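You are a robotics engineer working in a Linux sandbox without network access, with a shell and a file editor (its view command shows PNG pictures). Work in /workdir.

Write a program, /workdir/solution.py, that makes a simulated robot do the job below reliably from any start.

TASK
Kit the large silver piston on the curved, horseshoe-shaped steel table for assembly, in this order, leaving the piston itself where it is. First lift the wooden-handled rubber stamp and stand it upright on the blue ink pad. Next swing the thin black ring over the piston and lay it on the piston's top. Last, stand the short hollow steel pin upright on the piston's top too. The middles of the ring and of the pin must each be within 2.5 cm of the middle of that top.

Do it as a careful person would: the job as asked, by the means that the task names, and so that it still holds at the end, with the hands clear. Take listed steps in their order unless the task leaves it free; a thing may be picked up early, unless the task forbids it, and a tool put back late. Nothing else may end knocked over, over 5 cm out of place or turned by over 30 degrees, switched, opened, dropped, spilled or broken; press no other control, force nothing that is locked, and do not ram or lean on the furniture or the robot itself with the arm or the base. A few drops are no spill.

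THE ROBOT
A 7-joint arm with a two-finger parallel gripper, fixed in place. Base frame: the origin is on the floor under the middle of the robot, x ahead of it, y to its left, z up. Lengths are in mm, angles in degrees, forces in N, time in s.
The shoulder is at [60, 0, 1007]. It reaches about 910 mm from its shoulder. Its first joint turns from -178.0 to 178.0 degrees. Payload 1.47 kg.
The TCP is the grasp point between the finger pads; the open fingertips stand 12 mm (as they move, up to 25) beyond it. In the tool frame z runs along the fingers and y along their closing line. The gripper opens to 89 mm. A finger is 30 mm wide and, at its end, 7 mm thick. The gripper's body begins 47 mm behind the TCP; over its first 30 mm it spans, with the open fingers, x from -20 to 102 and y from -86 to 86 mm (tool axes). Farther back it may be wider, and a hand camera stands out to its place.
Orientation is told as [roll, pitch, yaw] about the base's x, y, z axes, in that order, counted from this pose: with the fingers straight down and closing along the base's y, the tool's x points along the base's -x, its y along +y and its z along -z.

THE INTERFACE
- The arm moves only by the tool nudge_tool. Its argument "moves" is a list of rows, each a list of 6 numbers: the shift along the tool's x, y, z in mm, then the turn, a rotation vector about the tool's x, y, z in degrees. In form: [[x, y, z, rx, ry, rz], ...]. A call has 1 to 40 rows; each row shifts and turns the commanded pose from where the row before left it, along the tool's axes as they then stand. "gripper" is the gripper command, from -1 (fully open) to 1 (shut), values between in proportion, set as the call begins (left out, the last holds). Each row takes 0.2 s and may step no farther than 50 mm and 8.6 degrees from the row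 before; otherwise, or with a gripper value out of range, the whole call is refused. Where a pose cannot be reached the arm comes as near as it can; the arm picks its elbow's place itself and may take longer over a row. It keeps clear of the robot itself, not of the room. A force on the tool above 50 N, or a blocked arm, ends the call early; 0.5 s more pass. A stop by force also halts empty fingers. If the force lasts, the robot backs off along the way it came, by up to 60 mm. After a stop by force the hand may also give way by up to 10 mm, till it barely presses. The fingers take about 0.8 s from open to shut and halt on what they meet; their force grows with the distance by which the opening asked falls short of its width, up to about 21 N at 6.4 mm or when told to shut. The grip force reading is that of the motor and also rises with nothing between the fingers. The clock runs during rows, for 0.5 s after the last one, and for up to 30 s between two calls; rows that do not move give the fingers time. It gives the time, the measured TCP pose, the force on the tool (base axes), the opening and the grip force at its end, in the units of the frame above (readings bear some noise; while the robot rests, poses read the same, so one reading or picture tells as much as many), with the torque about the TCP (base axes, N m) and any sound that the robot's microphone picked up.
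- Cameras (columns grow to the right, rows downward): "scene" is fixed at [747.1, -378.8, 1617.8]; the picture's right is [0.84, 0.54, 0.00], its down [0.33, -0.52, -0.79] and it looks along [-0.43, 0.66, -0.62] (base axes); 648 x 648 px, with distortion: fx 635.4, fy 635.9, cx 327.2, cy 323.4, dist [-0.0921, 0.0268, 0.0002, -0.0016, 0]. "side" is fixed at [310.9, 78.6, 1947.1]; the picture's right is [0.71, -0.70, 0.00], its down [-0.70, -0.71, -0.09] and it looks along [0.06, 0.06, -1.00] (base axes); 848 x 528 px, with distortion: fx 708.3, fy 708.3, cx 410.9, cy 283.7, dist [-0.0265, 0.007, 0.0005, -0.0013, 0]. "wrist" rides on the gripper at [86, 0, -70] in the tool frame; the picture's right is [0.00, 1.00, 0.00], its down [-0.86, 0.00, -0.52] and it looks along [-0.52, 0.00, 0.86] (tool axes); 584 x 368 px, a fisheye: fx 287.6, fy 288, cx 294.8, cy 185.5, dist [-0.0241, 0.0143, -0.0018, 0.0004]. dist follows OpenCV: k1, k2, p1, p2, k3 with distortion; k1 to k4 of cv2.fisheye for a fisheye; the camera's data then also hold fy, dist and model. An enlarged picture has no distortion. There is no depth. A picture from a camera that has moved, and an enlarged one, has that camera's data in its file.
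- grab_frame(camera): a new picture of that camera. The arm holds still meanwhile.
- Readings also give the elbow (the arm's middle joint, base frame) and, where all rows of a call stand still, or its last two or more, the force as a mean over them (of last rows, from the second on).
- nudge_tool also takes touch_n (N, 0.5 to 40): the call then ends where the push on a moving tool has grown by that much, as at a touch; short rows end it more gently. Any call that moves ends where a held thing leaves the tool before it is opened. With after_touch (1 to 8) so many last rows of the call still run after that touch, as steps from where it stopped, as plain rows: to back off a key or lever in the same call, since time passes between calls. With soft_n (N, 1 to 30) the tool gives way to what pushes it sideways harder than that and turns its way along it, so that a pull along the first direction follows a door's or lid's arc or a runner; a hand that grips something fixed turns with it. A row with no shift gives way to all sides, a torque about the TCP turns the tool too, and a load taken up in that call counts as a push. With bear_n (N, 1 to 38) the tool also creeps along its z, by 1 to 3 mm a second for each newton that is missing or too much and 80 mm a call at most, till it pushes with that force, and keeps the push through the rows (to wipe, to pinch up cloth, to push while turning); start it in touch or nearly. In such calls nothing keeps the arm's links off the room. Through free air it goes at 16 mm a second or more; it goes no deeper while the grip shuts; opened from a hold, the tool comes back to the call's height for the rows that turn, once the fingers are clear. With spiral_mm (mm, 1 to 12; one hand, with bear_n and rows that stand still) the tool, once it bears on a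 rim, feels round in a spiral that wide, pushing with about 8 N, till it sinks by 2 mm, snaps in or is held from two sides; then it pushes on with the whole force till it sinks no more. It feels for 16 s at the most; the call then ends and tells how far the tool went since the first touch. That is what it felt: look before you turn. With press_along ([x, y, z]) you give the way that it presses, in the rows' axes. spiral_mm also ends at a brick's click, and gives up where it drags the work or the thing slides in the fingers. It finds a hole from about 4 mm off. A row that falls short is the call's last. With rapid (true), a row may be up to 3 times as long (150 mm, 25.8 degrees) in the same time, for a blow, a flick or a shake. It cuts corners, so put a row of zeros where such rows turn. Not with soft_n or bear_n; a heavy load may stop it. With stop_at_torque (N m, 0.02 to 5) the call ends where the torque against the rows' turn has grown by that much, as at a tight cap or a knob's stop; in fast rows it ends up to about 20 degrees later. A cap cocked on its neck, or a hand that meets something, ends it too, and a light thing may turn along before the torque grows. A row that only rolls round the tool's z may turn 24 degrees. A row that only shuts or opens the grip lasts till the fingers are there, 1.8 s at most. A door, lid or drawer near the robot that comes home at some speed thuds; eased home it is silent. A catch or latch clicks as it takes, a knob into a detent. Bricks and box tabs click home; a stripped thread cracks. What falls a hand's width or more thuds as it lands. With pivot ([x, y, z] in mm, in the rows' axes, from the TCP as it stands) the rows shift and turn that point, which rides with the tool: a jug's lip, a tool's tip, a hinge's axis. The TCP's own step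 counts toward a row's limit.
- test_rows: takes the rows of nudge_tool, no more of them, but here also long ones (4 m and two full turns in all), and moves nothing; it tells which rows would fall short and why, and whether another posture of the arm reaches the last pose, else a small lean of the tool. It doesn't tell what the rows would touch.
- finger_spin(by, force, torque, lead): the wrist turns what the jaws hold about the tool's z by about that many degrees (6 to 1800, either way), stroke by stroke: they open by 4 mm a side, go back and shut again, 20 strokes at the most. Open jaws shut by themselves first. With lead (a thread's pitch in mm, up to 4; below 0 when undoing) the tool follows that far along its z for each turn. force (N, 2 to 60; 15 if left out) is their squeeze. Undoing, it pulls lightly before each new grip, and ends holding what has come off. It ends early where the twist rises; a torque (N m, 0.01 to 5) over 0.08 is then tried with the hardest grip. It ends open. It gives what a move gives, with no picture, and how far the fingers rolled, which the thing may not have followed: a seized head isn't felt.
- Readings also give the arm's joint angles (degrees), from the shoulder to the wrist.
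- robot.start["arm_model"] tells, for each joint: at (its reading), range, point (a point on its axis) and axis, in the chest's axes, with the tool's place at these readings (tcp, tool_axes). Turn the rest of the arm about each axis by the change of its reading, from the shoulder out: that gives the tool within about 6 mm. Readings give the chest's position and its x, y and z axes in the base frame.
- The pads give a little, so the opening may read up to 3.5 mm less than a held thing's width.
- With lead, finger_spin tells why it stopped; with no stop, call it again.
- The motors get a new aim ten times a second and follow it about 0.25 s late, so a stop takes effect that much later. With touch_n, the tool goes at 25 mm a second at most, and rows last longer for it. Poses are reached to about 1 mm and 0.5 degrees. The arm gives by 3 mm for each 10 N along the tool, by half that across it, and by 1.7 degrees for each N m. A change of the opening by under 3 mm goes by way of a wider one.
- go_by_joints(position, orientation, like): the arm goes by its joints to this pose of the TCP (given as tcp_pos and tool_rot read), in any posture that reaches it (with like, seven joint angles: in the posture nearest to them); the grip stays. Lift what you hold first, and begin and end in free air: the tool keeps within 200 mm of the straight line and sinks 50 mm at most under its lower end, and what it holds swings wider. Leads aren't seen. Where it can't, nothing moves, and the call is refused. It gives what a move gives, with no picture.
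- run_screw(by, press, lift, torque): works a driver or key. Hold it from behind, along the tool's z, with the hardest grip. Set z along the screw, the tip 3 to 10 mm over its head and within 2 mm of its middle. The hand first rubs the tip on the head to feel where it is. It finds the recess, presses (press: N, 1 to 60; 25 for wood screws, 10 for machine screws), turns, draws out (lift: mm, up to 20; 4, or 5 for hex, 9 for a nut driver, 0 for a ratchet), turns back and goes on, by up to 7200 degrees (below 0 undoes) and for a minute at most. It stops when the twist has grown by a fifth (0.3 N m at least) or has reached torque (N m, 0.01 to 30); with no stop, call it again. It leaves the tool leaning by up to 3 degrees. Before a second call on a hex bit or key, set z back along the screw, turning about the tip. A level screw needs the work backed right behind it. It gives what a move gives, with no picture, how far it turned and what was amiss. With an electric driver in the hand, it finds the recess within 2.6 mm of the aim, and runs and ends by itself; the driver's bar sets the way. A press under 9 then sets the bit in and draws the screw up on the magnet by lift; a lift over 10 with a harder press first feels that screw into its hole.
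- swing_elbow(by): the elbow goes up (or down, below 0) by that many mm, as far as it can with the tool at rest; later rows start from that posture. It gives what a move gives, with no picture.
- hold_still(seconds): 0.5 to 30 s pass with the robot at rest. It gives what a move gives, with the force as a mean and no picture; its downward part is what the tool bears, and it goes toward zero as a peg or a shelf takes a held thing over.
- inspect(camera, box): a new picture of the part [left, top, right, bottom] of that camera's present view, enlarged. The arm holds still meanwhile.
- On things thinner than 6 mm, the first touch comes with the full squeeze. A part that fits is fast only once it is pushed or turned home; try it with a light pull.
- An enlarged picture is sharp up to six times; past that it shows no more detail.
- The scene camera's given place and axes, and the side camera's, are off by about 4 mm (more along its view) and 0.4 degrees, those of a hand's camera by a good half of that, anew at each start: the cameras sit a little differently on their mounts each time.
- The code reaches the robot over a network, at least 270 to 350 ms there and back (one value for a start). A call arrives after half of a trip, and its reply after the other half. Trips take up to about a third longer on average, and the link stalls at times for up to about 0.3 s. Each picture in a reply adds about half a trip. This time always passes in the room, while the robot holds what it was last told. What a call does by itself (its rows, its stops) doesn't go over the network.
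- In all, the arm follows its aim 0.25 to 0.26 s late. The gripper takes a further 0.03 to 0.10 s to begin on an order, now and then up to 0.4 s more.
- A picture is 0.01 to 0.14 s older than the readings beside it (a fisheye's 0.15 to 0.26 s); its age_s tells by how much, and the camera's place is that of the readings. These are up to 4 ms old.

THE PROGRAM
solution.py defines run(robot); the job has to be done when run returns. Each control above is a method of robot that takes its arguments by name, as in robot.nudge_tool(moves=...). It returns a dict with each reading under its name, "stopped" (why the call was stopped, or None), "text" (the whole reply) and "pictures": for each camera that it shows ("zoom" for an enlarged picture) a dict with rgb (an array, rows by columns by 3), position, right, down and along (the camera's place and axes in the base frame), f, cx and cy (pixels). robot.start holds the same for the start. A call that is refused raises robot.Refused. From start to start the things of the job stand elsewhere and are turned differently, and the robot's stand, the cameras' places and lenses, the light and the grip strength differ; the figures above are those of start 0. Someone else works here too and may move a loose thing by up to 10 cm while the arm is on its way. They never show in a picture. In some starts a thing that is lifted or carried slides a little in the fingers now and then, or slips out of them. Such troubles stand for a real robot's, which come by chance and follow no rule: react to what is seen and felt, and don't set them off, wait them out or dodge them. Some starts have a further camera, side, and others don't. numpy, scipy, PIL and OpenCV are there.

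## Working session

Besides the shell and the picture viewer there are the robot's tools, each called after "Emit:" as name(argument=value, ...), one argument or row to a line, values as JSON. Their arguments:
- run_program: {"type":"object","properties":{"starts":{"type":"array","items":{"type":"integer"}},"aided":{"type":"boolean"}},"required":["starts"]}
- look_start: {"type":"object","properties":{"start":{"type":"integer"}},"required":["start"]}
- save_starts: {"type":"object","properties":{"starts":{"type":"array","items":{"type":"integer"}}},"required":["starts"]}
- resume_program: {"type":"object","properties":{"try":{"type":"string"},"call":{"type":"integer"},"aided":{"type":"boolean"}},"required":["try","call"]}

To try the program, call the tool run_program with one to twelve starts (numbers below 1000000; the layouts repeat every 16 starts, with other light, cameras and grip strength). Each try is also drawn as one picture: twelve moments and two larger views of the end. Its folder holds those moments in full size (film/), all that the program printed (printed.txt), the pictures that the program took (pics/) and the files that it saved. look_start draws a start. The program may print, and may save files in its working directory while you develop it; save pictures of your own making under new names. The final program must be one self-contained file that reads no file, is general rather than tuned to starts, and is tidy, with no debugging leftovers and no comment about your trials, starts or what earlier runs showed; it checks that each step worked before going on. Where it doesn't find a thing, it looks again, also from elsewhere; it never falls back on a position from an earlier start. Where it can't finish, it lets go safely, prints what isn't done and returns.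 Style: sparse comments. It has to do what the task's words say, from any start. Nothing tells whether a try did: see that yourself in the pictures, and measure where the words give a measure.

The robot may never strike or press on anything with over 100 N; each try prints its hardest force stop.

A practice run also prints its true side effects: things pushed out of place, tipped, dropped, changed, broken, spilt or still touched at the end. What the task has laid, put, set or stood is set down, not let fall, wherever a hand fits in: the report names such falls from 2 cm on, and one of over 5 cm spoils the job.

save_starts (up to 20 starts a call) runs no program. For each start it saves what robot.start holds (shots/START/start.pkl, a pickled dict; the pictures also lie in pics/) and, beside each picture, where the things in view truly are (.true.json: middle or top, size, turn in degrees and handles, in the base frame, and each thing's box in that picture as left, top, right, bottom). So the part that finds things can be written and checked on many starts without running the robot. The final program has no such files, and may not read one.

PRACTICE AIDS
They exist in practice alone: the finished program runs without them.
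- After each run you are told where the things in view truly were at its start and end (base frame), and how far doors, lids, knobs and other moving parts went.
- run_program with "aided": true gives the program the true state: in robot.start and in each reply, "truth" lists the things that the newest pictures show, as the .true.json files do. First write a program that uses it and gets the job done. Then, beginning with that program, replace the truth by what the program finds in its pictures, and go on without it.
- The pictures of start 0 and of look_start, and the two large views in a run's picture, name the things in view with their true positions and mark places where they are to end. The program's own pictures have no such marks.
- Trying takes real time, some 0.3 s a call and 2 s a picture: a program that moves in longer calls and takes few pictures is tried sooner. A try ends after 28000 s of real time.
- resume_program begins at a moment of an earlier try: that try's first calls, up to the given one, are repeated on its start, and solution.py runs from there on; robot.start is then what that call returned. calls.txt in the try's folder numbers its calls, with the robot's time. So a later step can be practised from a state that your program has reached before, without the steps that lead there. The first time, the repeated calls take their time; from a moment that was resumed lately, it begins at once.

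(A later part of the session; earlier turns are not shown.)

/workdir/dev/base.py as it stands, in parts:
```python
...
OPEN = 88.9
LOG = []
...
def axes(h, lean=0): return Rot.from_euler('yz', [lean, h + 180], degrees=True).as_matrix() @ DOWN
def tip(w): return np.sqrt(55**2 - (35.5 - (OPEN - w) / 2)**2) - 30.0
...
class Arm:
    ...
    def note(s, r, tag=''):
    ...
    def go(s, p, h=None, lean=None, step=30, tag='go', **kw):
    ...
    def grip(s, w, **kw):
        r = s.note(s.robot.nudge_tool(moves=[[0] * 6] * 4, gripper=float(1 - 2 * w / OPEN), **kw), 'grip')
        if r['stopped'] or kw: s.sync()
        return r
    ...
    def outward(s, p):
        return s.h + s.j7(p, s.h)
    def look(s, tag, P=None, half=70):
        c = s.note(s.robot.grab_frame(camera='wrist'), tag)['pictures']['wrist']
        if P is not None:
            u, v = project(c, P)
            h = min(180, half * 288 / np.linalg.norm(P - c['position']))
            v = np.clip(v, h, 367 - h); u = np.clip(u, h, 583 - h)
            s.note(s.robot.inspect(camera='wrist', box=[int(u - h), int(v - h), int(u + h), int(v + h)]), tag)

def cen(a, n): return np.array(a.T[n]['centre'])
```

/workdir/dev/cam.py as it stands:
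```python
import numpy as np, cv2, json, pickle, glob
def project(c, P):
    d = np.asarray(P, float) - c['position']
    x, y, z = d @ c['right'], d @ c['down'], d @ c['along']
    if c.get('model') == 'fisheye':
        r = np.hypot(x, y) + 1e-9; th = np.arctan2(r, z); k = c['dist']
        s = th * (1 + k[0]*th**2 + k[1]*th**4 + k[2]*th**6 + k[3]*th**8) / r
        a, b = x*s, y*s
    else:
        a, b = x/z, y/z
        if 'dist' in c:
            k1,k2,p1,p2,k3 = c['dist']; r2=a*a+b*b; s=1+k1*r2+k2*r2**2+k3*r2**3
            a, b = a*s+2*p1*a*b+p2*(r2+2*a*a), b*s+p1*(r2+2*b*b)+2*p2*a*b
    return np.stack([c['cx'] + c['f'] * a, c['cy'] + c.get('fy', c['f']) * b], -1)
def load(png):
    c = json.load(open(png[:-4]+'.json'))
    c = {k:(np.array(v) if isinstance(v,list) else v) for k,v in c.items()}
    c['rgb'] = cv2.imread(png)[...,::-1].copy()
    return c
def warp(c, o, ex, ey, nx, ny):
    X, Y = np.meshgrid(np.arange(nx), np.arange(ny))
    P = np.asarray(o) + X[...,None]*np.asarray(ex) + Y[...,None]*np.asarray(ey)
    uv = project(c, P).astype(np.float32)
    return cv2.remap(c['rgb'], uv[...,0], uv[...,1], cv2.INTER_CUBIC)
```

View /workdir/view/m.png

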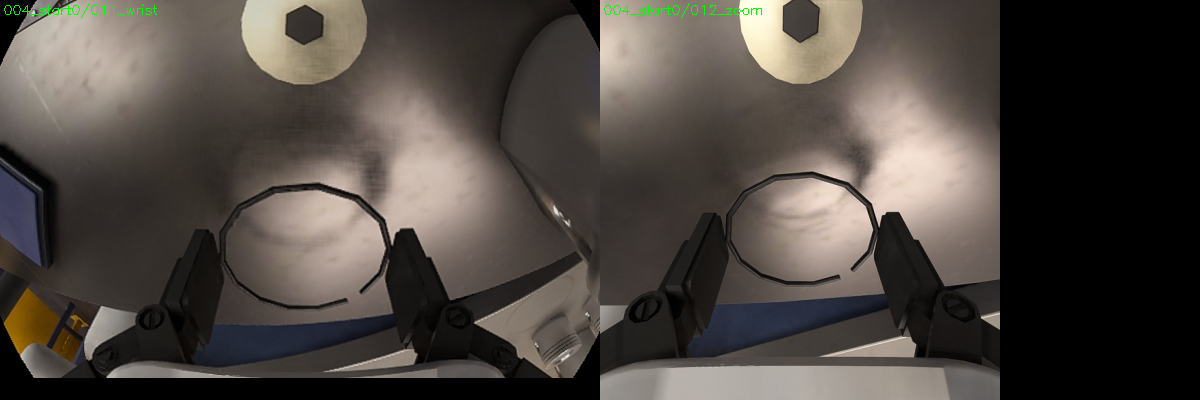

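```bash
cd /workdir; python3 - <<'EOF'
import sys; sys.path.insert(0,'dev')
from cam import *
c=load('runs/004_start0/pics/011_wrist.png')
im=warp(c,[400,300,961],[0.25,0,0],[0,-0.25,0],800,800)
m=((im[...,0].astype(int)-im[...,2])>25).astype(np.uint8)
n,l,st,ce=cv2.connectedComponentsWithStats(m); k=1+np.argmax(st[1:,4]); print(st[k]*0.25, 400+ce[k,0]*.25, 300-ce[k,1]*.25)
EOF
cat dev/base.py > dev/aided2.py; cat >> dev/aided2.py <<'EOF'

SIZE = {'rubber stamp': 31, 'ink pad': 54, 'piston ring': 38, 'large piston': 63, 'piston pin': 11, 'button': 21}

def stretch(p, lean):
    r = np.hypot(p[0] - 60, p[1]); t = np.radians(lean)
    return np.hypot(r - 247 * np.sin(t) - 76 * np.cos(t), p[2] - 1007 + 247 * np.cos(t) - 76 * np.sin(t)) / 648.8

def lean_for(p):
    return next((l for l in range(0, 40) if stretch(p, l) < 0.98), 40)

def clearance(a, p, R, w, skip):
    best = 60
    boxes = [(-15, 15, w / 2 + 8, -tip(w)), (-15, 15, w / 2 + 19, 14 - tip(w)), (-18, 18, w / 2 + 42, 42 - tip(w)), (-22, 110, 86, 47), (-65, 110, 86, 77)]
    for n, rad in SIZE.items():
        if n in skip: continue
        t = a.T[n]; d = R.T @ (np.array([*t['centre'][:2], t['foot_top_z'][1]]) - p)
        for x0, x1, y1, h in boxes:
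            dx = np.hypot(max(x0 - d[0], d[0] - x1, 0), max(abs(d[1]) - y1, 0)) - rad
            best = min(best, max(dx, h + d[2]))
    return best

def choose(a, p, lean, w, skip):
    o = a.outward(p)
    return max(o + np.arange(-140, 141, 5.0), key=lambda h: min(clearance(a, p, axes(h, lean), w, skip), 25) * 10 - abs(h - o) * 0.5)

def travel(a, p, h, lean, z, rigid=False):
    up = [*a.cp[:2], max(z, a.cp[2])]
    if up[2] > a.cp[2] + 1: a.go(up, lean=lean if rigid else max(a.lean, lean_for(up)), tag='up')
    ov = [*p[:2], max(z, p[2])]
    if a.held and a.w < 10: return
    a.go(ov, h, lean if rigid else max(lean, lean_for(ov)), tag='over')
    if a.held and a.w < 10: return
    a.go(p, h, lean, tag='hover')

def pick(a, n):
    w0, dz = {'rubber stamp': (66, 19), 'piston ring': (86, 11), 'piston pin': (66, 22)}[n]
    a.held = False
    a.grip(w0)
    lean = 0 if n == 'piston ring' else lean_for([*cen(a, 'large piston')[:2], 1190])
    for k in range(4):
        c = cen(a, n); g = c + [0, 0, dz]
        h = choose(a, g, lean, w0, [n] + ['large piston'] * (n == 'rubber stamp'))
        top = a.T[n]['foot_top_z'][1]
        p = [*c[:2], top + 90]
        travel(a, p, h, max(lean, lean_for(p)), 1190 if n == 'rubber stamp' else 1130)
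        a.look('hover ' + n, c)
        if np.linalg.norm(cen(a, n) - c) > 3: continue
        a.go([*c[:2], top + 35], h, lean)
        a.look('near ' + n)
        if np.linalg.norm(cen(a, n) - c) > 3: continue
        if n == 'piston ring':
            a.go(g - [0, 0, 6], step=4, touch_n=2.5, tag='touch')
        else:
            a.go(g, step=5, touch_n=4)
        a.look('at ' + n)
        if np.linalg.norm(cen(a, n) - c) > 3: continue
        a.grip(0)
        a.held = True
        a.go(a.cp + [0, 0, 20], step=5, tag='lift')
        a.look('held ' + n)
        return a.w > 10

def place(a, n, on):
    off = a.p[2] - a.T[n]['foot_top_z'][0]
    ring = n == 'piston ring'
    for k in range(3):
        c = cen(a, on); top = a.T[on]['foot_top_z'][1]
        g = np.array([*c[:2], top + off]); lean = 0 if ring else a.lean
        h = choose(a, g, lean, a.w + 20, [n, on])
        p = g + [0, 0, 30 if on == 'large piston' else 70]
        travel(a, p, h, lean_for(p) if ring else lean, 1100 + off, not ring)
        a.look('carry ' + n)
        if a.w < 10: return False
        if np.linalg.norm(cen(a, on) - c) > 3: continue
        a.go(g + [0, 0, 14], h, lean)
        a.look('low ' + n)
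        if a.w < 10: return False
        if np.linalg.norm(cen(a, on) - c) > 3: continue
        a.go(g - [0, 0, 8], step=2, touch_n=2.5, tag='touch')
        a.grip(min(OPEN, a.w + 30))
        a.held = False
        p = a.cp + [0, 0, 60]
        a.go(p, lean=max(lean, lean_for(p)), step=15)
        a.grip(OPEN)
        p = a.cp + [0, 0, 50]
        a.go(p, lean=max(lean, lean_for(p)))
        a.look('placed ' + n, np.array([*c[:2], top + 20]), 90)
        return True

def run(robot):
    a = Arm(robot); a.held = False
    P = cen(a, 'large piston'); t = np.radians(a.T['large piston']['yaw'] - 25)
    b = P[:2] + np.array([[np.cos(t), -np.sin(t)], [np.sin(t), np.cos(t)]]) @ [-126, 98]
    a.T['button'] = dict(centre=[*b, 953], foot_top_z=[945, 961])
    for n in ('ink pad', 'piston pin', 'piston ring', 'large piston'):
        c = cen(a, n); d = np.array([c[0] - 60, c[1]]); d /= np.linalg.norm(d)
        p = [*(c[:2] - 30 * d * (n == 'large piston')), 1230 if n == 'large piston' else 1190]
        a.go(p, a.outward(c), max(lean_for(p), 10))
        a.look('survey ' + n, c, 110)
    for n, on in (('rubber stamp', 'ink pad'), ('piston ring', 'large piston'), ('piston pin', 'large piston')):
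        for k in range(3):
            if a.T[n]['tilt'] > 20 or a.T[n]['centre'][2] < 900:
                print('FALLEN', n); break
            if pick(a, n) and place(a, n, on): break
            print('LOST', n)
            a.held = False
            a.grip(OPEN)
            a.note(robot.grab_frame(camera='scene'), 'lost ' + n)
            c = cen(a, n)
            if c[2] > 900:
                p = [*c[:2], 1190]
                travel(a, p, a.outward(c), lean_for(p), 1190)
                a.look('lost ' + n, c, 110)
    json.dump(LOG, open('log.json', 'w'))
EOF
cp dev/aided2.py solution.py
```

```text
[  82.25  136.5    46.     63.5  7274.75] 505.97283411801095 126.26032681535449
```

```bash
cd /workdir; python3 - <<'EOF'
import sys; sys.path.insert(0,'dev')
from cam import *
from scipy.optimize import least_squares
c=load('runs/004_start0/pics/011_wrist.png')
for px in ((297,24),(236,28),(357,28)):
    print(least_squares(lambda q: project(c,[q[0],q[1],961])-px,[480,200]).x)
EOF
```

```text
[487.64263053 199.92521003]
[469.68167758 208.5039742 ]
[504.83538284 190.46371384]
```

```bash
cd /workdir; sed -i 's/\[-126, 98\]/[-127, 95]/' dev/aided2.py; cp dev/aided2.py solution.py
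```

```text
(no output)
```

Emit:
run_program(
  starts=[1,2,3,4,5,6,7,8,9,10,11,14],
  aided=true,
)

```text
start 1: the program ran to its end; ended at 126 s after 94 calls; force stops 0; side effects: stamp tipped; pin tipped; stamp was dropped, not set down; picture: runs/005_start1/film.png
truly, at the start (base frame, mm): rubber stamp middle [615.0, 105.0, 1103.0], turned 0.0 degrees; ink pad middle [94.0, 329.0, 951.0], turned 62.0 degrees; piston ring middle [393.0, 108.0, 947.0], turned 43.0 degrees; large piston middle [615.0, 105.0, 1007.0], turned 25.0 degrees; piston pin middle [207.0, 218.0, 975.0], turned -175.0 degrees; small piston middle [450.0, -310.0, 932.0], turned -10.0 degrees; small piston middle [565.0, -315.0, 932.0], turned -3.0 degrees; parts scale middle [250.0, -380.0, 909.0], turned 0.0 degrees; gauge plunger middle [-10.0, -340.0, 1122.0], slid to -0.0 (shut 0.0, open 28.0)
truly, at the end (base frame, mm): rubber stamp middle [459.0, 189.0, 960.0], turned -165.0 degrees; ink pad middle [94.0, 329.0, 951.0], turned 62.0 degrees; piston ring middle [393.0, 108.0, 947.0], turned 43.0 degrees; large piston middle [615.0, 105.0, 1007.0], turned 25.0 degrees; piston pin middle [208.0, 245.0, 956.0], turned 75.0 degrees
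truly, parts that move: gauge plunger slides from 0 (shut) to 28 (open) mm: -0 at the start, -0 to -0 on the way, -0 at the end
, -0.07, -0.09]', 'hardest press of base, trunk or arm so far: 76 N', 'stops so far: 12']
77 over 106.9 [392.7, 107.6, 1131.7] [-0.3, 0.0, 96.2] Fz 0.1 w 85.8 0.1 j7 22.6 ['the upper arm leant on something, up to 18 N', 'hardest press of base, trunk or arm so far: 76 N', 'stops so far: 13', 'stopped in row 4: the arm was blocked (upper arm on something outside); the commanded pose is now the measured']
       piston pin [208.0, 245.0, 956.0] 75.0 90 rel [-184.7  137.4 -175.7]
78 hover 108.1 [391.9, 106.3, 1131.9] [-0.8, -0.4, 96.0] Fz -0.8 w 85.8 0.2 j7 22.7 ['the upper arm leant on something, up to 39 N', 'hardest press of base, trunk or arm so far: 76 N', 'stops so far: 14', 'stopped in row 2: the arm was blocked (upper arm on something outside); the commanded pose is now the measured']
81 go 110.5 [391.3, 104.8, 1131.7] [-1.2, -0.8, 95.8] Fz 0.0 w 85.8 0.1 j7 22.8 ['the upper arm leant on something, up to 38 N', 'hardest press of base, trunk or arm so far: 76 N', 'stops so far: 15', 'stopped in row 2: the arm was blocked (upper arm on something outside); the commanded pose is now the measured']
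83 touch 112.4 [390.9, 102.7, 1129.6] [-0.8, -1.4, 95.6] Fz 0.2 w 85.8 0.1 j7 22.5 ['the upper arm leant on something, up to 52 N', 'hardest press of base, trunk or arm so far: 76 N', 'stops so far: 16', 'stopped in row 3: the arm was blocked (upper arm on something outside); the commanded pose is now the measured']
85 grip 115.5 [390.9, 102.6, 1129.7] [-0.8, -1.4, 95.6] Fz 0.3 w 0.2 20.0 j7 22.5 ['mean force: [-0.04, -0.22, 0.05]', 'hardest press of base, trunk or arm so far: 76 N', 'stops so far: 16']
86 lift 117.1 [391.5, 103.6, 1149.9] [-0.1, -1.2, 95.6] Fz 0.0 w 0.2 19.8 j7 23.7 ['hardest press of base, trunk or arm so far: 76 N', 'stops so far: 16']
LOST piston ring
88 grip 120.2 [391.5, 103.6, 1149.8] [-0.1, -1.2, 95.6] Fz 0.3 w 89.0 0.2 j7 23.6 ['mean force: [-0.09, 0.02, 0.17]', 'hardest press of base, trunk or arm so far: 76 N', 'stops so far: 16']
90 up 122.0 [391.3, 102.6, 1190.0] [0.0, 0.2, 95.6] Fz 0.0 w 89.0 0.0 j7 25.3 ['hardest press of base, trunk or arm so far: 76 N', 'stops so far: 16']
91 over 123.7 [393.4, 108.3, 1189.9] [0.1, -0.1, 119.8] Fz -0.3 w 89.0 0.0 j7 6.0 ['hardest press of base, trunk or arm so far: 76 N', 'stops so far: 16']
92 hover 124.8 [393.4, 108.4, 1190.0] [0.1, -0.1, 119.8] Fz 0.3 w 89.0 0.0 j7 6.0 ['mean force: [0.53, -0.16, 0.07]', 'hardest press of base, trunk or arm so far: 76 N', 'stops so far: 16']
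FALLEN piston pin

start 2: the program ran to its end; ended at 141 s after 106 calls; force stops 0; side effects: pin tipped; picture: runs/005_start2/film.png
truly, at the start (base frame, mm): rubber stamp middle [665.0, 105.0, 1103.0], turned 0.0 degrees; ink pad middle [330.0, 249.0, 951.0], turned 126.0 degrees; piston ring middle [460.0, 142.0, 947.0], turned -141.0 degrees; large piston middle [665.0, 105.0, 1007.0], turned 25.0 degrees; piston pin middle [175.0, 310.0, 975.0], turned -85.0 degrees
truly, at the end (base frame, mm): rubber stamp middle [328.0, 252.0, 993.0], turned 31.0 degrees; ink pad middle [330.0, 249.0, 951.0], turned 126.0 degrees; piston ring middle [663.0, 106.0, 1071.0], turned -95.0 degrees; large piston middle [665.0, 105.0, 1007.0], turned 25.0 degrees; piston pin middle [502.0, 188.0, 956.0], turned -127.0 degrees
8 touch 101.0 [663.9, 106.4, 1087.8] [0.2, -0.3, -165.3] Fz 0.2 w 75.2 27.3 j7 -12.8 ['stopped in row 10: the force on the tool changed by as much as was asked; the commanded pose now lies on the r']
       piston ring [663.0, 106.0, 1072.0] -95.0 0 rel [ -0.9  -0.4 -15.8]
       small piston [730.0, -310.0, 932.0] 4.0 0 rel [  66.1 -416.4 -155.8]
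79 grip 102.8 [663.9, 106.4, 1087.8] [0.2, -0.3, -165.3] Fz -0.3 w 88.9 0.2 j7 -12.9 ['mean force: [-0.03, 0.0, 0.0]']
       piston ring [663.0, 106.0, 1071.0] -95.0 3 rel [ -0.9  -0.4 -16.8]
80 go 104.5 [663.7, 107.7, 1146.5] [0.5, 6.8, -165.3] Fz -1.3 w 88.9 0.0 j7 -12.1 []
81 grip 106.1 [663.6, 107.8, 1146.5] [0.5, 6.8, -165.3] Fz 0.7 w 88.9 0.0 j7 -12.1 ['mean force: [-0.16, -0.07, 0.02]']
82 go 107.3 [664.8, 108.1, 1198.2] [0.2, 13.5, -165.3] Fz -0.9 w 88.9 0.1 j7 -11.5 []
85 grip 110.2 [664.7, 108.3, 1198.0] [0.3, 13.5, -165.3] Fz 0.6 w 65.9 0.0 j7 -11.5 ['mean force: [0.04, 0.01, 0.01]']
86 over 114.8 [174.4, 311.9, 1129.7] [0.3, 12.6, -117.3] Fz 0.5 w 65.9 0.1 j7 6.7 []
87 hover 116.0 [174.4, 310.9, 1094.0] [0.2, 12.6, -117.4] Fz 0.1 w 65.9 0.0 j7 6.6 []
90 go 118.1 [174.1, 310.9, 1041.1] [0.2, 12.6, -117.4] Fz -0.7 w 65.9 0.0 j7 6.5 []
92 go 121.1 [173.4, 310.2, 996.9] [0.2, 12.6, -117.4] Fz -1.0 w 65.9 0.0 j7 6.5 []
94 grip 123.8 [173.4, 310.1, 997.2] [0.2, 12.6, -117.4] Fz 0.6 w 21.7 27.9 j7 6.5 ['mean force: [0.13, 0.18, 0.24]']
       piston pin [174.0, 311.0, 975.0] -84.0 1 rel [  0.6   0.9 -22.2]
95 lift 125.4 [172.7, 310.1, 1017.2] [0.2, 12.6, -117.4] Fz -0.7 w 21.7 28.0 j7 6.5 []
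       piston pin [173.0, 311.0, 995.0] -84.0 1 rel [  0.3   0.9 -22.2]
97 up 127.6 [172.1, 311.3, 1150.7] [0.2, 12.5, -117.4] Fz -1.2 w 21.7 28.8 j7 6.4 []
       piston pin [172.0, 312.0, 1129.0] -84.0 1 rel [ -0.1   0.7 -21.7]
98 over 132.1 [638.1, 116.5, 1148.9] [0.3, 12.2, -168.2] Fz -1.6 w 0.0 15.1 j7 -5.9 ['stopped in row 18: the held thing left the tool; the commanded pose is now the measured one']
       piston pin [502.0, 188.0, 956.0] -127.0 90 rel [-136.1   71.5 -192.9]
LOST piston pin
100 grip 134.9 [637.0, 117.5, 1151.6] [0.3, 12.4, -168.0] Fz -0.7 w 89.2 0.0 j7 -5.8 ['mean force: [-0.06, 0.04, -0.05]']
102 up 136.6 [637.3, 119.1, 1192.6] [0.0, 12.4, -168.1] Fz -0.4 w 89.2 0.0 j7 -6.3 []
103 over 138.6 [500.3, 187.7, 1193.3] [0.2, 0.4, -162.0] Fz 0.2 w 89.2 0.1 j7 3.2 []
104 hover 139.6 [500.8, 187.8, 1193.1] [0.1, 0.3, -162.1] Fz 0.3 w 89.2 0.1 j7 3.1 ['mean force: [-0.14, 0.07, 0.12]']
FALLEN piston pin

start 3: the program ran to its end; ended at 122 s after 88 calls; force stops 0; side effects: none; picture: runs/005_start3/film.png
truly, at the start (base frame, mm): rubber stamp middle [665.0, 105.0, 1103.0], turned 0.0 degrees; ink pad middle [229.0, 262.0, 951.0], turned -46.0 degrees; piston ring middle [442.0, 178.0, 947.0], turned 130.0 degrees; large piston middle [665.0, 105.0, 1007.0], turned 25.0 degrees; piston pin middle [376.0, 290.0, 975.0], turned 31.0 degrees
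truly, at the end (base frame, mm): rubber stamp middle [230.0, 262.0, 993.0], turned 47.0 degrees; ink pad middle [229.0, 262.0, 951.0], turned -46.0 degrees; piston ring middle [664.0, 105.0, 1071.0], turned 132.0 degrees; large piston middle [665.0, 105.0, 1007.0], turned 25.0 degrees; piston pin middle [665.0, 104.0, 1097.0], turned -9.0 degrees
z 0.1 w 88.8 0.0 j7 10.5 ['mean force: [-0.22, -0.08, 0.06]']
       piston ring [664.0, 105.0, 1071.0] 132.0 2 rel [ -1.2  -0.2 -16.6]
59 go 80.7 [665.6, 104.8, 1147.4] [0.3, 6.9, -175.1] Fz -0.1 w 88.8 0.1 j7 10.1 []
60 grip 82.3 [665.6, 104.8, 1147.2] [0.4, 6.9, -175.1] Fz 0.2 w 88.8 0.1 j7 10.1 ['mean force: [-0.11, -0.13, -0.16]']
61 go 83.7 [666.5, 106.0, 1197.0] [0.1, 14.1, -175.2] Fz 0.3 w 88.8 0.0 j7 10.0 []
64 grip 86.7 [666.3, 106.1, 1197.2] [0.1, 14.1, -175.2] Fz -1.3 w 66.2 0.0 j7 10.0 ['mean force: [-0.06, 0.15, -0.08]']
65 over 90.0 [375.6, 290.9, 1126.4] [0.3, 13.2, -142.1] Fz 0.7 w 66.2 0.0 j7 -6.4 []
66 hover 91.3 [376.9, 291.3, 1091.2] [0.2, 13.1, -142.1] Fz 0.1 w 66.2 0.1 j7 -6.8 []
69 go 93.5 [377.7, 289.7, 1037.8] [0.2, 13.1, -142.1] Fz 0.6 w 66.2 0.2 j7 -7.4 []
71 go 96.7 [376.6, 289.9, 994.0] [0.2, 13.1, -142.1] Fz 0.8 w 66.2 0.0 j7 -7.1 []
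73 grip 99.3 [376.7, 289.6, 994.0] [0.2, 13.1, -142.2] Fz 0.1 w 21.5 27.9 j7 -7.1 ['mean force: [-0.26, 0.27, -0.04]']
74 lift 101.0 [376.8, 290.3, 1014.2] [0.2, 13.2, -142.2] Fz -0.8 w 21.5 27.4 j7 -7.0 []
       piston pin [377.0, 290.0, 995.0] 31.0 0 rel [  0.2  -0.3 -19.2]
76 up 103.4 [377.1, 287.6, 1147.2] [0.2, 13.1, -142.2] Fz -1.0 w 21.5 28.4 j7 -5.9 []
       piston pin [376.0, 287.0, 1128.0] 31.0 0 rel [ -1.1  -0.6 -19.2]
77 over 106.8 [662.5, 105.6, 1145.6] [0.0, 13.0, 177.9] Fz -1.8 w 21.5 27.8 j7 17.6 []
       piston pin [662.0, 106.0, 1127.0] -9.0 1 rel [ -0.5   0.4 -18.6]
78 hover 107.8 [662.3, 105.4, 1145.6] [0.0, 13.0, 177.9] Fz -2.0 w 21.5 27.9 j7 17.5 ['mean force: [-0.13, -0.08, -1.12]']
80 go 109.3 [663.0, 105.9, 1132.2] [0.0, 13.0, 177.9] Fz -1.2 w 21.5 27.8 j7 17.6 []
       piston pin [662.0, 106.0, 1113.0] -9.0 1 rel [ -1.    0.1 -19.2]
82 touch 113.2 [665.8, 104.3, 1115.8] [0.0, 13.0, 177.9] Fz 0.0 w 21.5 27.5 j7 17.6 ['stopped in row 11: the force on the tool changed by as much as was asked; the commanded pose now lies on the r']
       piston pin [665.0, 104.0, 1097.0] -9.0 1 rel [ -0.8  -0.3 -18.8]
83 grip 115.2 [666.4, 103.9, 1115.8] [0.0, 13.0, 177.9] Fz -0.3 w 51.1 0.0 j7 17.5 ['mean force: [-0.12, -0.2, 0.17]']
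       piston pin [665.0, 104.0, 1097.0] -9.0 0 rel [ -1.4   0.1 -18.8]
84 go 116.9 [665.5, 104.4, 1175.8] [0.0, 13.0, 177.9] Fz -0.5 w 51.1 0.0 j7 17.1 []
85 grip 118.9 [665.1, 104.3, 1176.2] [0.0, 13.0, 177.9] Fz 0.1 w 88.6 0.0 j7 17.0 ['mean force: [-0.08, 0.0, -0.07]']
86 go 120.3 [665.8, 103.4, 1226.0] [0.0, 17.9, 177.9] Fz -0.2 w 88.6 0.1 j7 16.6 []

start 4: the program ran to its end; ended at 127 s after 88 calls; force stops 0; side effects: none; picture: runs/005_start4/film.png
truly, at the start (base frame, mm): rubber stamp middle [665.0, 105.0, 1103.0], turned 0.0 degrees; ink pad middle [178.0, 308.0, 951.0], turned -136.0 degrees; piston ring middle [506.0, 84.0, 947.0], turned 48.0 degrees; large piston middle [665.0, 105.0, 1007.0], turned 25.0 degrees; piston pin middle [357.0, 242.0, 975.0], turned 6.0 degrees
truly, at the end (base frame, mm): rubber stamp middle [178.0, 307.0, 993.0], turned 59.0 degrees; ink pad middle [178.0, 308.0, 951.0], turned -136.0 degrees; piston ring middle [669.0, 106.0, 1071.0], turned -158.0 degrees; large piston middle [665.0, 105.0, 1007.0], turned 25.0 degrees; piston pin middle [666.0, 106.0, 1097.0], turned -70.0 degrees
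rip 85.4 [666.5, 106.1, 1087.3] [0.0, -0.1, -172.7] Fz -0.4 w 88.7 0.1 j7 15.8 ['mean force: [-0.2, -0.07, -0.11]']
       piston ring [669.0, 106.0, 1071.0] -158.0 5 rel [  2.5  -0.1 -16.3]
59 go 87.1 [665.9, 105.6, 1147.7] [0.1, 6.9, -172.8] Fz -0.3 w 88.7 0.1 j7 14.9 []
60 grip 88.8 [665.7, 105.9, 1147.9] [0.1, 6.9, -172.8] Fz -0.3 w 88.7 0.0 j7 15.0 ['mean force: [-0.22, -0.09, 0.04]']
61 go 90.0 [666.8, 107.1, 1197.0] [0.2, 14.0, -172.7] Fz -1.3 w 88.7 0.0 j7 14.4 []
64 grip 93.0 [666.7, 106.9, 1198.2] [0.1, 14.1, -172.8] Fz -0.1 w 65.7 0.2 j7 14.4 ['mean force: [0.22, -0.01, 0.01]']
65 over 96.3 [358.0, 242.7, 1130.2] [0.2, 12.8, -129.4] Fz -0.8 w 65.7 0.0 j7 -41.8 []
66 hover 97.5 [358.6, 242.6, 1095.5] [0.2, 13.1, -129.1] Fz -0.4 w 65.7 0.0 j7 -43.3 []
69 go 99.8 [357.5, 243.2, 1039.9] [0.2, 13.1, -129.1] Fz 1.1 w 65.7 0.1 j7 -45.3 []
71 go 102.9 [358.5, 242.2, 995.8] [0.2, 13.1, -129.1] Fz 0.6 w 65.7 0.1 j7 -47.1 []
73 grip 105.6 [358.5, 242.2, 995.9] [0.2, 13.1, -129.1] Fz -0.7 w 21.9 27.8 j7 -47.1 ['mean force: [-0.04, 0.15, 0.01]']
74 lift 107.2 [358.0, 242.2, 1016.1] [0.2, 13.1, -129.1] Fz -0.4 w 21.9 28.1 j7 -46.1 []
       piston pin [357.0, 241.0, 995.0] 6.0 0 rel [ -1.   -1.2 -21.1]
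76 up 109.6 [357.9, 240.6, 1150.3] [0.2, 13.0, -129.2] Fz -1.0 w 21.9 27.6 j7 -41.6 []
       piston pin [357.0, 240.0, 1129.0] 6.0 0 rel [ -0.9  -0.6 -21.3]
77 over 113.0 [668.1, 105.6, 1150.1] [-0.1, 13.0, 155.7] Fz -0.9 w 21.9 27.7 j7 18.5 []
       piston pin [667.0, 106.0, 1129.0] -69.0 1 rel [ -1.1   0.4 -21.1]
78 hover 114.0 [667.7, 105.6, 1150.6] [-0.1, 13.0, 155.8] Fz -0.6 w 21.9 28.1 j7 18.5 ['mean force: [-0.24, 0.01, -1.17]']
80 go 115.7 [667.0, 105.3, 1133.1] [-0.1, 13.0, 155.3] Fz -0.7 w 21.9 27.9 j7 18.2 []
       piston pin [666.0, 106.0, 1112.0] -70.0 1 rel [ -1.    0.7 -21.1]
82 touch 119.2 [666.3, 104.8, 1118.2] [-0.1, 13.0, 155.3] Fz 0.5 w 21.9 28.2 j7 17.7 ['stopped in row 11: the force on the tool changed by as much as was asked; the commanded pose now lies on the r']
       piston pin [665.0, 105.0, 1097.0] -70.0 1 rel [ -1.3   0.2 -21.2]
83 grip 121.3 [666.3, 104.8, 1118.2] [-0.1, 13.0, 155.3] Fz -0.8 w 52.3 0.1 j7 17.6 ['mean force: [-0.05, 0.04, 0.12]']
84 go 122.9 [666.8, 104.7, 1178.0] [0.0, 13.0, 155.3] Fz -1.1 w 52.3 0.0 j7 20.2 []
85 grip 124.9 [666.7, 104.3, 1178.5] [0.0, 13.0, 155.3] Fz 0.7 w 88.5 0.0 j7 20.2 ['mean force: [-0.02, 0.08, 0.16]']
86 go 126.3 [665.3, 104.2, 1228.7] [-0.1, 18.1, 155.5] Fz -0.4 w 88.5 0.0 j7 23.8 []

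start 5: the program ran to its end; ended at 123 s after 88 calls; force stops 0; side effects: none; picture: runs/005_start5/film.png
truly, at the start (base frame, mm): rubber stamp middle [665.0, 105.0, 1103.0], turned 0.0 degrees; ink pad middle [176.0, 357.0, 951.0], turned 158.0 degrees; piston ring middle [416.0, 172.0, 947.0], turned -76.0 degrees; large piston middle [665.0, 105.0, 1007.0], turned 25.0 degrees; piston pin middle [153.0, 254.0, 975.0], turned 40.0 degrees
truly, at the end (base frame, mm): rubber stamp middle [176.0, 356.0, 993.0], turned 62.0 degrees; ink pad middle [176.0, 357.0, 951.0], turned 158.0 degrees; piston ring middle [663.0, 105.0, 1071.0], turned -84.0 degrees; large piston middle [665.0, 105.0, 1007.0], turned 25.0 degrees; piston pin middle [666.0, 108.0, 1097.0], turned -35.0 degrees
, 105.0, 1071.0] -84.0 2 rel [ -2.4   0.6 -15.6]
       small piston [615.0, -315.0, 932.0] -3.0 0 rel [ -50.4 -419.4 -154.6]
59 go 81.8 [665.8, 103.7, 1145.9] [0.2, 7.0, -169.8] Fz 0.1 w 88.7 0.0 j7 -2.2 []
60 grip 83.5 [665.7, 104.3, 1147.2] [0.2, 7.0, -169.8] Fz -0.4 w 88.7 0.0 j7 -2.1 ['mean force: [-0.09, 0.0, -0.06]']
61 go 84.7 [664.2, 104.5, 1194.7] [0.1, 13.9, -169.8] Fz -0.3 w 88.7 0.2 j7 -1.9 []
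64 grip 87.6 [663.9, 104.7, 1195.6] [0.1, 14.0, -169.8] Fz 0.4 w 66.0 0.0 j7 -1.9 ['mean force: [-0.06, -0.05, -0.07]']
65 over 92.0 [152.5, 254.2, 1129.6] [0.2, 12.6, -111.8] Fz -0.1 w 66.0 0.0 j7 -15.4 []
66 hover 93.2 [153.8, 254.3, 1093.2] [0.1, 12.6, -111.8] Fz -0.3 w 66.0 0.1 j7 -16.0 []
69 go 95.3 [153.1, 253.9, 1038.0] [0.1, 12.5, -111.8] Fz 0.4 w 66.0 0.1 j7 -16.5 []
71 go 98.3 [153.3, 253.9, 995.1] [0.1, 12.6, -111.8] Fz 0.3 w 66.0 0.0 j7 -16.9 []
73 grip 101.1 [153.4, 253.8, 995.4] [0.1, 12.6, -111.9] Fz 0.8 w 22.1 27.6 j7 -16.9 ['mean force: [-0.06, -0.22, 0.1]']
74 lift 102.7 [154.0, 253.0, 1014.7] [0.1, 12.6, -111.9] Fz -1.4 w 22.1 27.5 j7 -16.8 []
       piston pin [154.0, 253.0, 994.0] 40.0 0 rel [  0.    0.  -20.7]
76 up 104.9 [153.9, 252.6, 1148.7] [0.1, 12.6, -111.9] Fz -1.5 w 22.1 27.6 j7 -15.1 []
       piston pin [154.0, 252.0, 1128.0] 40.0 0 rel [  0.1  -0.6 -20.7]
77 over 109.3 [665.2, 106.4, 1150.3] [0.0, 12.9, 171.8] Fz 0.1 w 22.1 27.9 j7 19.5 []
       piston pin [665.0, 106.0, 1130.0] -36.0 0 rel [ -0.2  -0.4 -20.3]
78 hover 110.4 [664.7, 106.7, 1149.4] [0.0, 12.9, 171.9] Fz -1.0 w 22.1 27.8 j7 19.4 ['mean force: [0.11, -0.08, -1.22]']
80 go 111.8 [664.9, 106.6, 1134.4] [0.0, 13.1, 171.9] Fz -1.3 w 22.1 28.0 j7 19.7 []
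       piston pin [665.0, 107.0, 1114.0] -36.0 1 rel [  0.1   0.4 -20.4]
82 touch 115.2 [665.3, 106.5, 1117.4] [0.1, 13.1, 171.9] Fz -0.6 w 22.1 27.8 j7 20.0 ['stopped in row 11: the force on the tool changed by as much as was asked; the commanded pose now lies on the r']
       piston pin [666.0, 106.0, 1097.0] -36.0 1 rel [  0.7  -0.5 -20.4]
83 grip 117.2 [665.3, 106.5, 1117.5] [0.1, 13.1, 171.9] Fz 0.1 w 51.9 0.0 j7 20.0 ['mean force: [-0.42, -0.14, -0.07]']
       piston pin [666.0, 108.0, 1097.0] -35.0 2 rel [  0.7   1.5 -20.5]
84 go 118.8 [664.1, 105.9, 1177.4] [0.1, 13.1, 172.0] Fz -0.1 w 51.9 0.1 j7 19.0 []
85 grip 120.9 [664.2, 106.3, 1177.9] [0.1, 13.1, 171.9] Fz 0.8 w 88.9 0.1 j7 19.1 ['mean force: [-0.21, 0.15, 0.1]']
86 go 122.2 [665.1, 106.0, 1226.8] [0.1, 18.2, 172.0] Fz 0.3 w 88.9 0.1 j7 18.9 []

start 6: the program ran to its end; ended at 149 s after 109 calls; force stops 0; side effects: none; picture: runs/005_start6/film.png
truly, at the start (base frame, mm): rubber stamp middle [615.0, 105.0, 1103.0], turned 0.0 degrees; ink pad middle [155.0, 302.0, 951.0], turned 51.0 degrees; piston ring middle [383.0, 142.0, 947.0], turned -10.0 degrees; large piston middle [615.0, 105.0, 1007.0], turned 25.0 degrees; piston pin middle [240.0, 339.0, 975.0], turned -109.0 degrees
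truly, at the end (base frame, mm): rubber stamp middle [149.0, 304.0, 993.0], turned 62.0 degrees; ink pad middle [155.0, 302.0, 951.0], turned 51.0 degrees; piston ring middle [613.0, 104.0, 1071.0], turned -12.0 degrees; large piston middle [615.0, 105.0, 1007.0], turned 25.0 degrees; piston pin middle [614.0, 107.0, 1097.0], turned -141.0 degrees
108.2 [240.5, 339.1, 1152.8] [0.0, 4.1, -147.4] Fz 0.9 w 88.9 0.0 j7 21.0 ['mean force: [0.06, 0.01, 0.08]']
80 up 109.9 [240.0, 339.3, 1190.1] [0.0, 4.2, -147.4] Fz 0.5 w 88.9 0.1 j7 21.9 []
81 over 111.3 [243.5, 327.9, 1190.1] [0.0, 0.1, -127.8] Fz -0.2 w 88.9 0.0 j7 1.9 []
82 hover 112.4 [243.4, 327.9, 1190.3] [0.0, 0.1, -127.7] Fz -1.0 w 88.9 0.1 j7 1.9 ['mean force: [0.35, 0.34, -0.24]']
85 grip 115.2 [243.4, 327.9, 1190.3] [0.0, 0.1, -127.7] Fz -0.9 w 65.9 0.0 j7 1.9 ['mean force: [-0.04, 0.04, -0.2]']
86 over 117.0 [243.6, 328.0, 1128.7] [0.0, 4.0, -156.0] Fz -0.3 w 65.9 0.0 j7 27.3 []
87 hover 118.4 [243.5, 327.4, 1093.2] [0.0, 4.0, -155.8] Fz -1.0 w 65.9 0.1 j7 26.7 []
90 go 120.6 [241.9, 329.0, 1038.4] [0.1, 4.0, -155.8] Fz -0.2 w 65.9 0.2 j7 26.9 []
92 go 123.9 [243.9, 328.6, 995.9] [0.0, 4.0, -155.8] Fz -0.6 w 65.9 0.1 j7 27.0 []
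94 grip 126.6 [244.0, 328.6, 996.3] [0.0, 4.0, -155.8] Fz -0.2 w 21.9 28.0 j7 27.0 ['mean force: [-0.07, -0.03, 0.18]']
95 lift 128.2 [244.0, 329.0, 1017.1] [0.0, 4.1, -155.8] Fz -0.6 w 21.9 28.1 j7 26.9 []
       piston pin [244.0, 329.0, 996.0] -111.0 0 rel [  0.    0.  -21.1]
97 up 130.6 [243.2, 329.2, 1149.8] [0.0, 3.9, -155.9] Fz -1.4 w 21.9 28.1 j7 27.6 []
       piston pin [243.0, 329.0, 1129.0] -111.0 0 rel [ -0.2  -0.2 -20.8]
98 over 134.6 [614.3, 105.6, 1151.7] [-0.2, 4.2, -179.0] Fz -1.5 w 21.9 27.7 j7 10.9 []
       piston pin [614.0, 106.0, 1130.0] -140.0 0 rel [ -0.3   0.4 -21.7]
99 hover 135.6 [614.2, 105.7, 1151.5] [-0.2, 4.2, -179.0] Fz -1.3 w 21.9 28.0 j7 10.9 ['mean force: [0.17, 0.13, -1.41]']
101 go 137.3 [614.3, 104.9, 1135.4] [-0.2, 4.2, -179.0] Fz -1.3 w 21.9 28.1 j7 10.8 []
       piston pin [614.0, 105.0, 1113.0] -140.0 0 rel [ -0.3   0.1 -22.4]
103 touch 140.9 [614.5, 105.9, 1119.1] [-0.2, 4.2, -179.0] Fz 1.1 w 21.9 28.3 j7 10.9 ['stopped in row 11: the force on the tool changed by as much as was asked; the commanded pose now lies on the r']
       piston pin [614.0, 106.0, 1097.0] -140.0 0 rel [ -0.5   0.1 -22.1]
104 grip 142.9 [614.5, 105.9, 1119.1] [-0.2, 4.2, -179.0] Fz 0.5 w 52.0 0.0 j7 10.9 ['mean force: [0.18, 0.01, -0.06]']
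       piston pin [614.0, 107.0, 1097.0] -141.0 1 rel [ -0.5   1.1 -22.1]
105 go 144.6 [615.2, 106.3, 1178.9] [-0.2, 4.2, -179.0] Fz 0.2 w 52.0 0.1 j7 10.9 []
106 grip 146.8 [614.1, 105.7, 1178.9] [-0.2, 4.2, -179.0] Fz 0.2 w 88.8 0.1 j7 10.9 ['mean force: [-0.07, -0.02, 0.05]']
107 go 148.1 [614.1, 104.5, 1228.3] [-0.3, 11.0, -179.1] Fz -0.1 w 88.8 0.1 j7 11.0 []

start 7: the program ran to its end; ended at 125 s after 88 calls; force stops 0; side effects: none; picture: runs/005_start7/film.png
truly, at the start (base frame, mm): rubber stamp middle [615.0, 105.0, 1103.0], turned 0.0 degrees; ink pad middle [100.0, 351.0, 951.0], turned -6.0 degrees; piston ring middle [426.0, 178.0, 947.0], turned -114.0 degrees; large piston middle [615.0, 105.0, 1007.0], turned 25.0 degrees; piston pin middle [320.0, 294.0, 975.0], turned -109.0 degrees
truly, at the end (base frame, mm): rubber stamp middle [99.0, 352.0, 993.0], turned 73.0 degrees; ink pad middle [100.0, 351.0, 951.0], turned -6.0 degrees; piston ring middle [614.0, 104.0, 1071.0], turned -145.0 degrees; large piston middle [615.0, 105.0, 1007.0], turned 25.0 degrees; piston pin middle [615.0, 104.0, 1097.0], turned -154.0 degrees
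all piston [680.0, -310.0, 932.0] 4.0 0 rel [  65.5 -414.1 -155.6]
       small piston [565.0, -315.0, 932.0] -3.0 0 rel [ -49.5 -419.1 -155.6]
59 go 83.3 [615.7, 103.4, 1147.8] [0.0, -0.2, -170.8] Fz 0.0 w 89.0 0.1 j7 1.4 []
60 grip 84.9 [615.5, 103.5, 1148.3] [0.0, -0.2, -170.8] Fz 0.4 w 89.0 0.1 j7 1.4 ['mean force: [0.08, -0.27, 0.39]']
61 go 86.2 [615.9, 103.4, 1197.3] [0.0, 4.8, -170.8] Fz -0.7 w 89.0 0.2 j7 1.4 []
64 grip 89.4 [615.9, 103.4, 1197.3] [0.0, 4.8, -170.8] Fz 0.3 w 66.2 0.2 j7 1.4 ['mean force: [0.15, 0.21, -0.04]']
65 over 92.8 [320.4, 292.8, 1130.1] [0.2, 4.0, -131.3] Fz 0.1 w 66.2 0.0 j7 -5.8 []
66 hover 94.1 [320.1, 291.7, 1095.1] [0.1, 3.9, -131.4] Fz 0.2 w 66.2 0.1 j7 -6.2 []
69 go 96.4 [319.9, 293.1, 1040.3] [0.1, 3.9, -131.3] Fz 0.5 w 66.2 0.0 j7 -6.3 []
71 go 99.6 [320.0, 293.2, 996.8] [0.1, 3.9, -131.4] Fz -0.3 w 66.2 0.1 j7 -6.3 []
73 grip 102.2 [320.4, 293.1, 997.4] [0.1, 4.0, -131.4] Fz 0.5 w 21.8 22.0 j7 -6.3 ['mean force: [-0.23, 0.29, -0.14]']
74 lift 103.9 [320.6, 293.6, 1016.3] [0.1, 3.9, -131.4] Fz -1.6 w 21.8 22.1 j7 -6.3 []
       piston pin [321.0, 294.0, 994.0] -109.0 0 rel [  0.4   0.4 -22.3]
76 up 106.4 [321.4, 293.2, 1151.1] [0.1, 3.9, -131.4] Fz -1.0 w 21.8 21.9 j7 -5.6 []
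       piston pin [322.0, 293.0, 1129.0] -109.0 0 rel [  0.6  -0.2 -22.1]
77 over 109.9 [615.1, 104.8, 1152.0] [0.2, 3.9, -175.5] Fz -1.2 w 21.8 21.7 j7 6.6 []
       piston pin [616.0, 105.0, 1130.0] -153.0 0 rel [  0.9   0.2 -22. ]
78 hover 111.0 [614.9, 105.1, 1152.1] [0.2, 3.9, -175.4] Fz -1.4 w 21.8 21.8 j7 6.6 ['mean force: [0.0, -0.29, -1.16]']
80 go 112.7 [616.0, 104.1, 1136.7] [0.1, 4.0, -175.4] Fz -1.9 w 21.8 22.0 j7 6.5 []
       piston pin [616.0, 104.0, 1114.0] -153.0 0 rel [  0.   -0.1 -22.7]
82 touch 116.3 [615.2, 104.6, 1119.4] [0.2, 3.9, -175.4] Fz 0.3 w 21.8 21.5 j7 6.6 ['stopped in row 11: the force on the tool changed by as much as was asked; the commanded pose now lies on the r']
       piston pin [615.0, 105.0, 1097.0] -153.0 0 rel [ -0.2   0.4 -22.4]
83 grip 118.4 [614.6, 104.1, 1119.2] [0.2, 3.9, -175.4] Fz -0.6 w 51.9 0.1 j7 6.5 ['mean force: [-0.02, -0.18, -0.09]']
       piston pin [615.0, 104.0, 1097.0] -154.0 1 rel [  0.4  -0.1 -22.2]
84 go 120.0 [615.8, 105.9, 1178.6] [0.1, 4.0, -175.4] Fz 0.6 w 51.9 0.0 j7 6.6 []
85 grip 122.1 [615.0, 105.2, 1179.0] [0.2, 4.0, -175.4] Fz 0.0 w 88.7 0.0 j7 6.6 ['mean force: [-0.08, -0.07, 0.13]']
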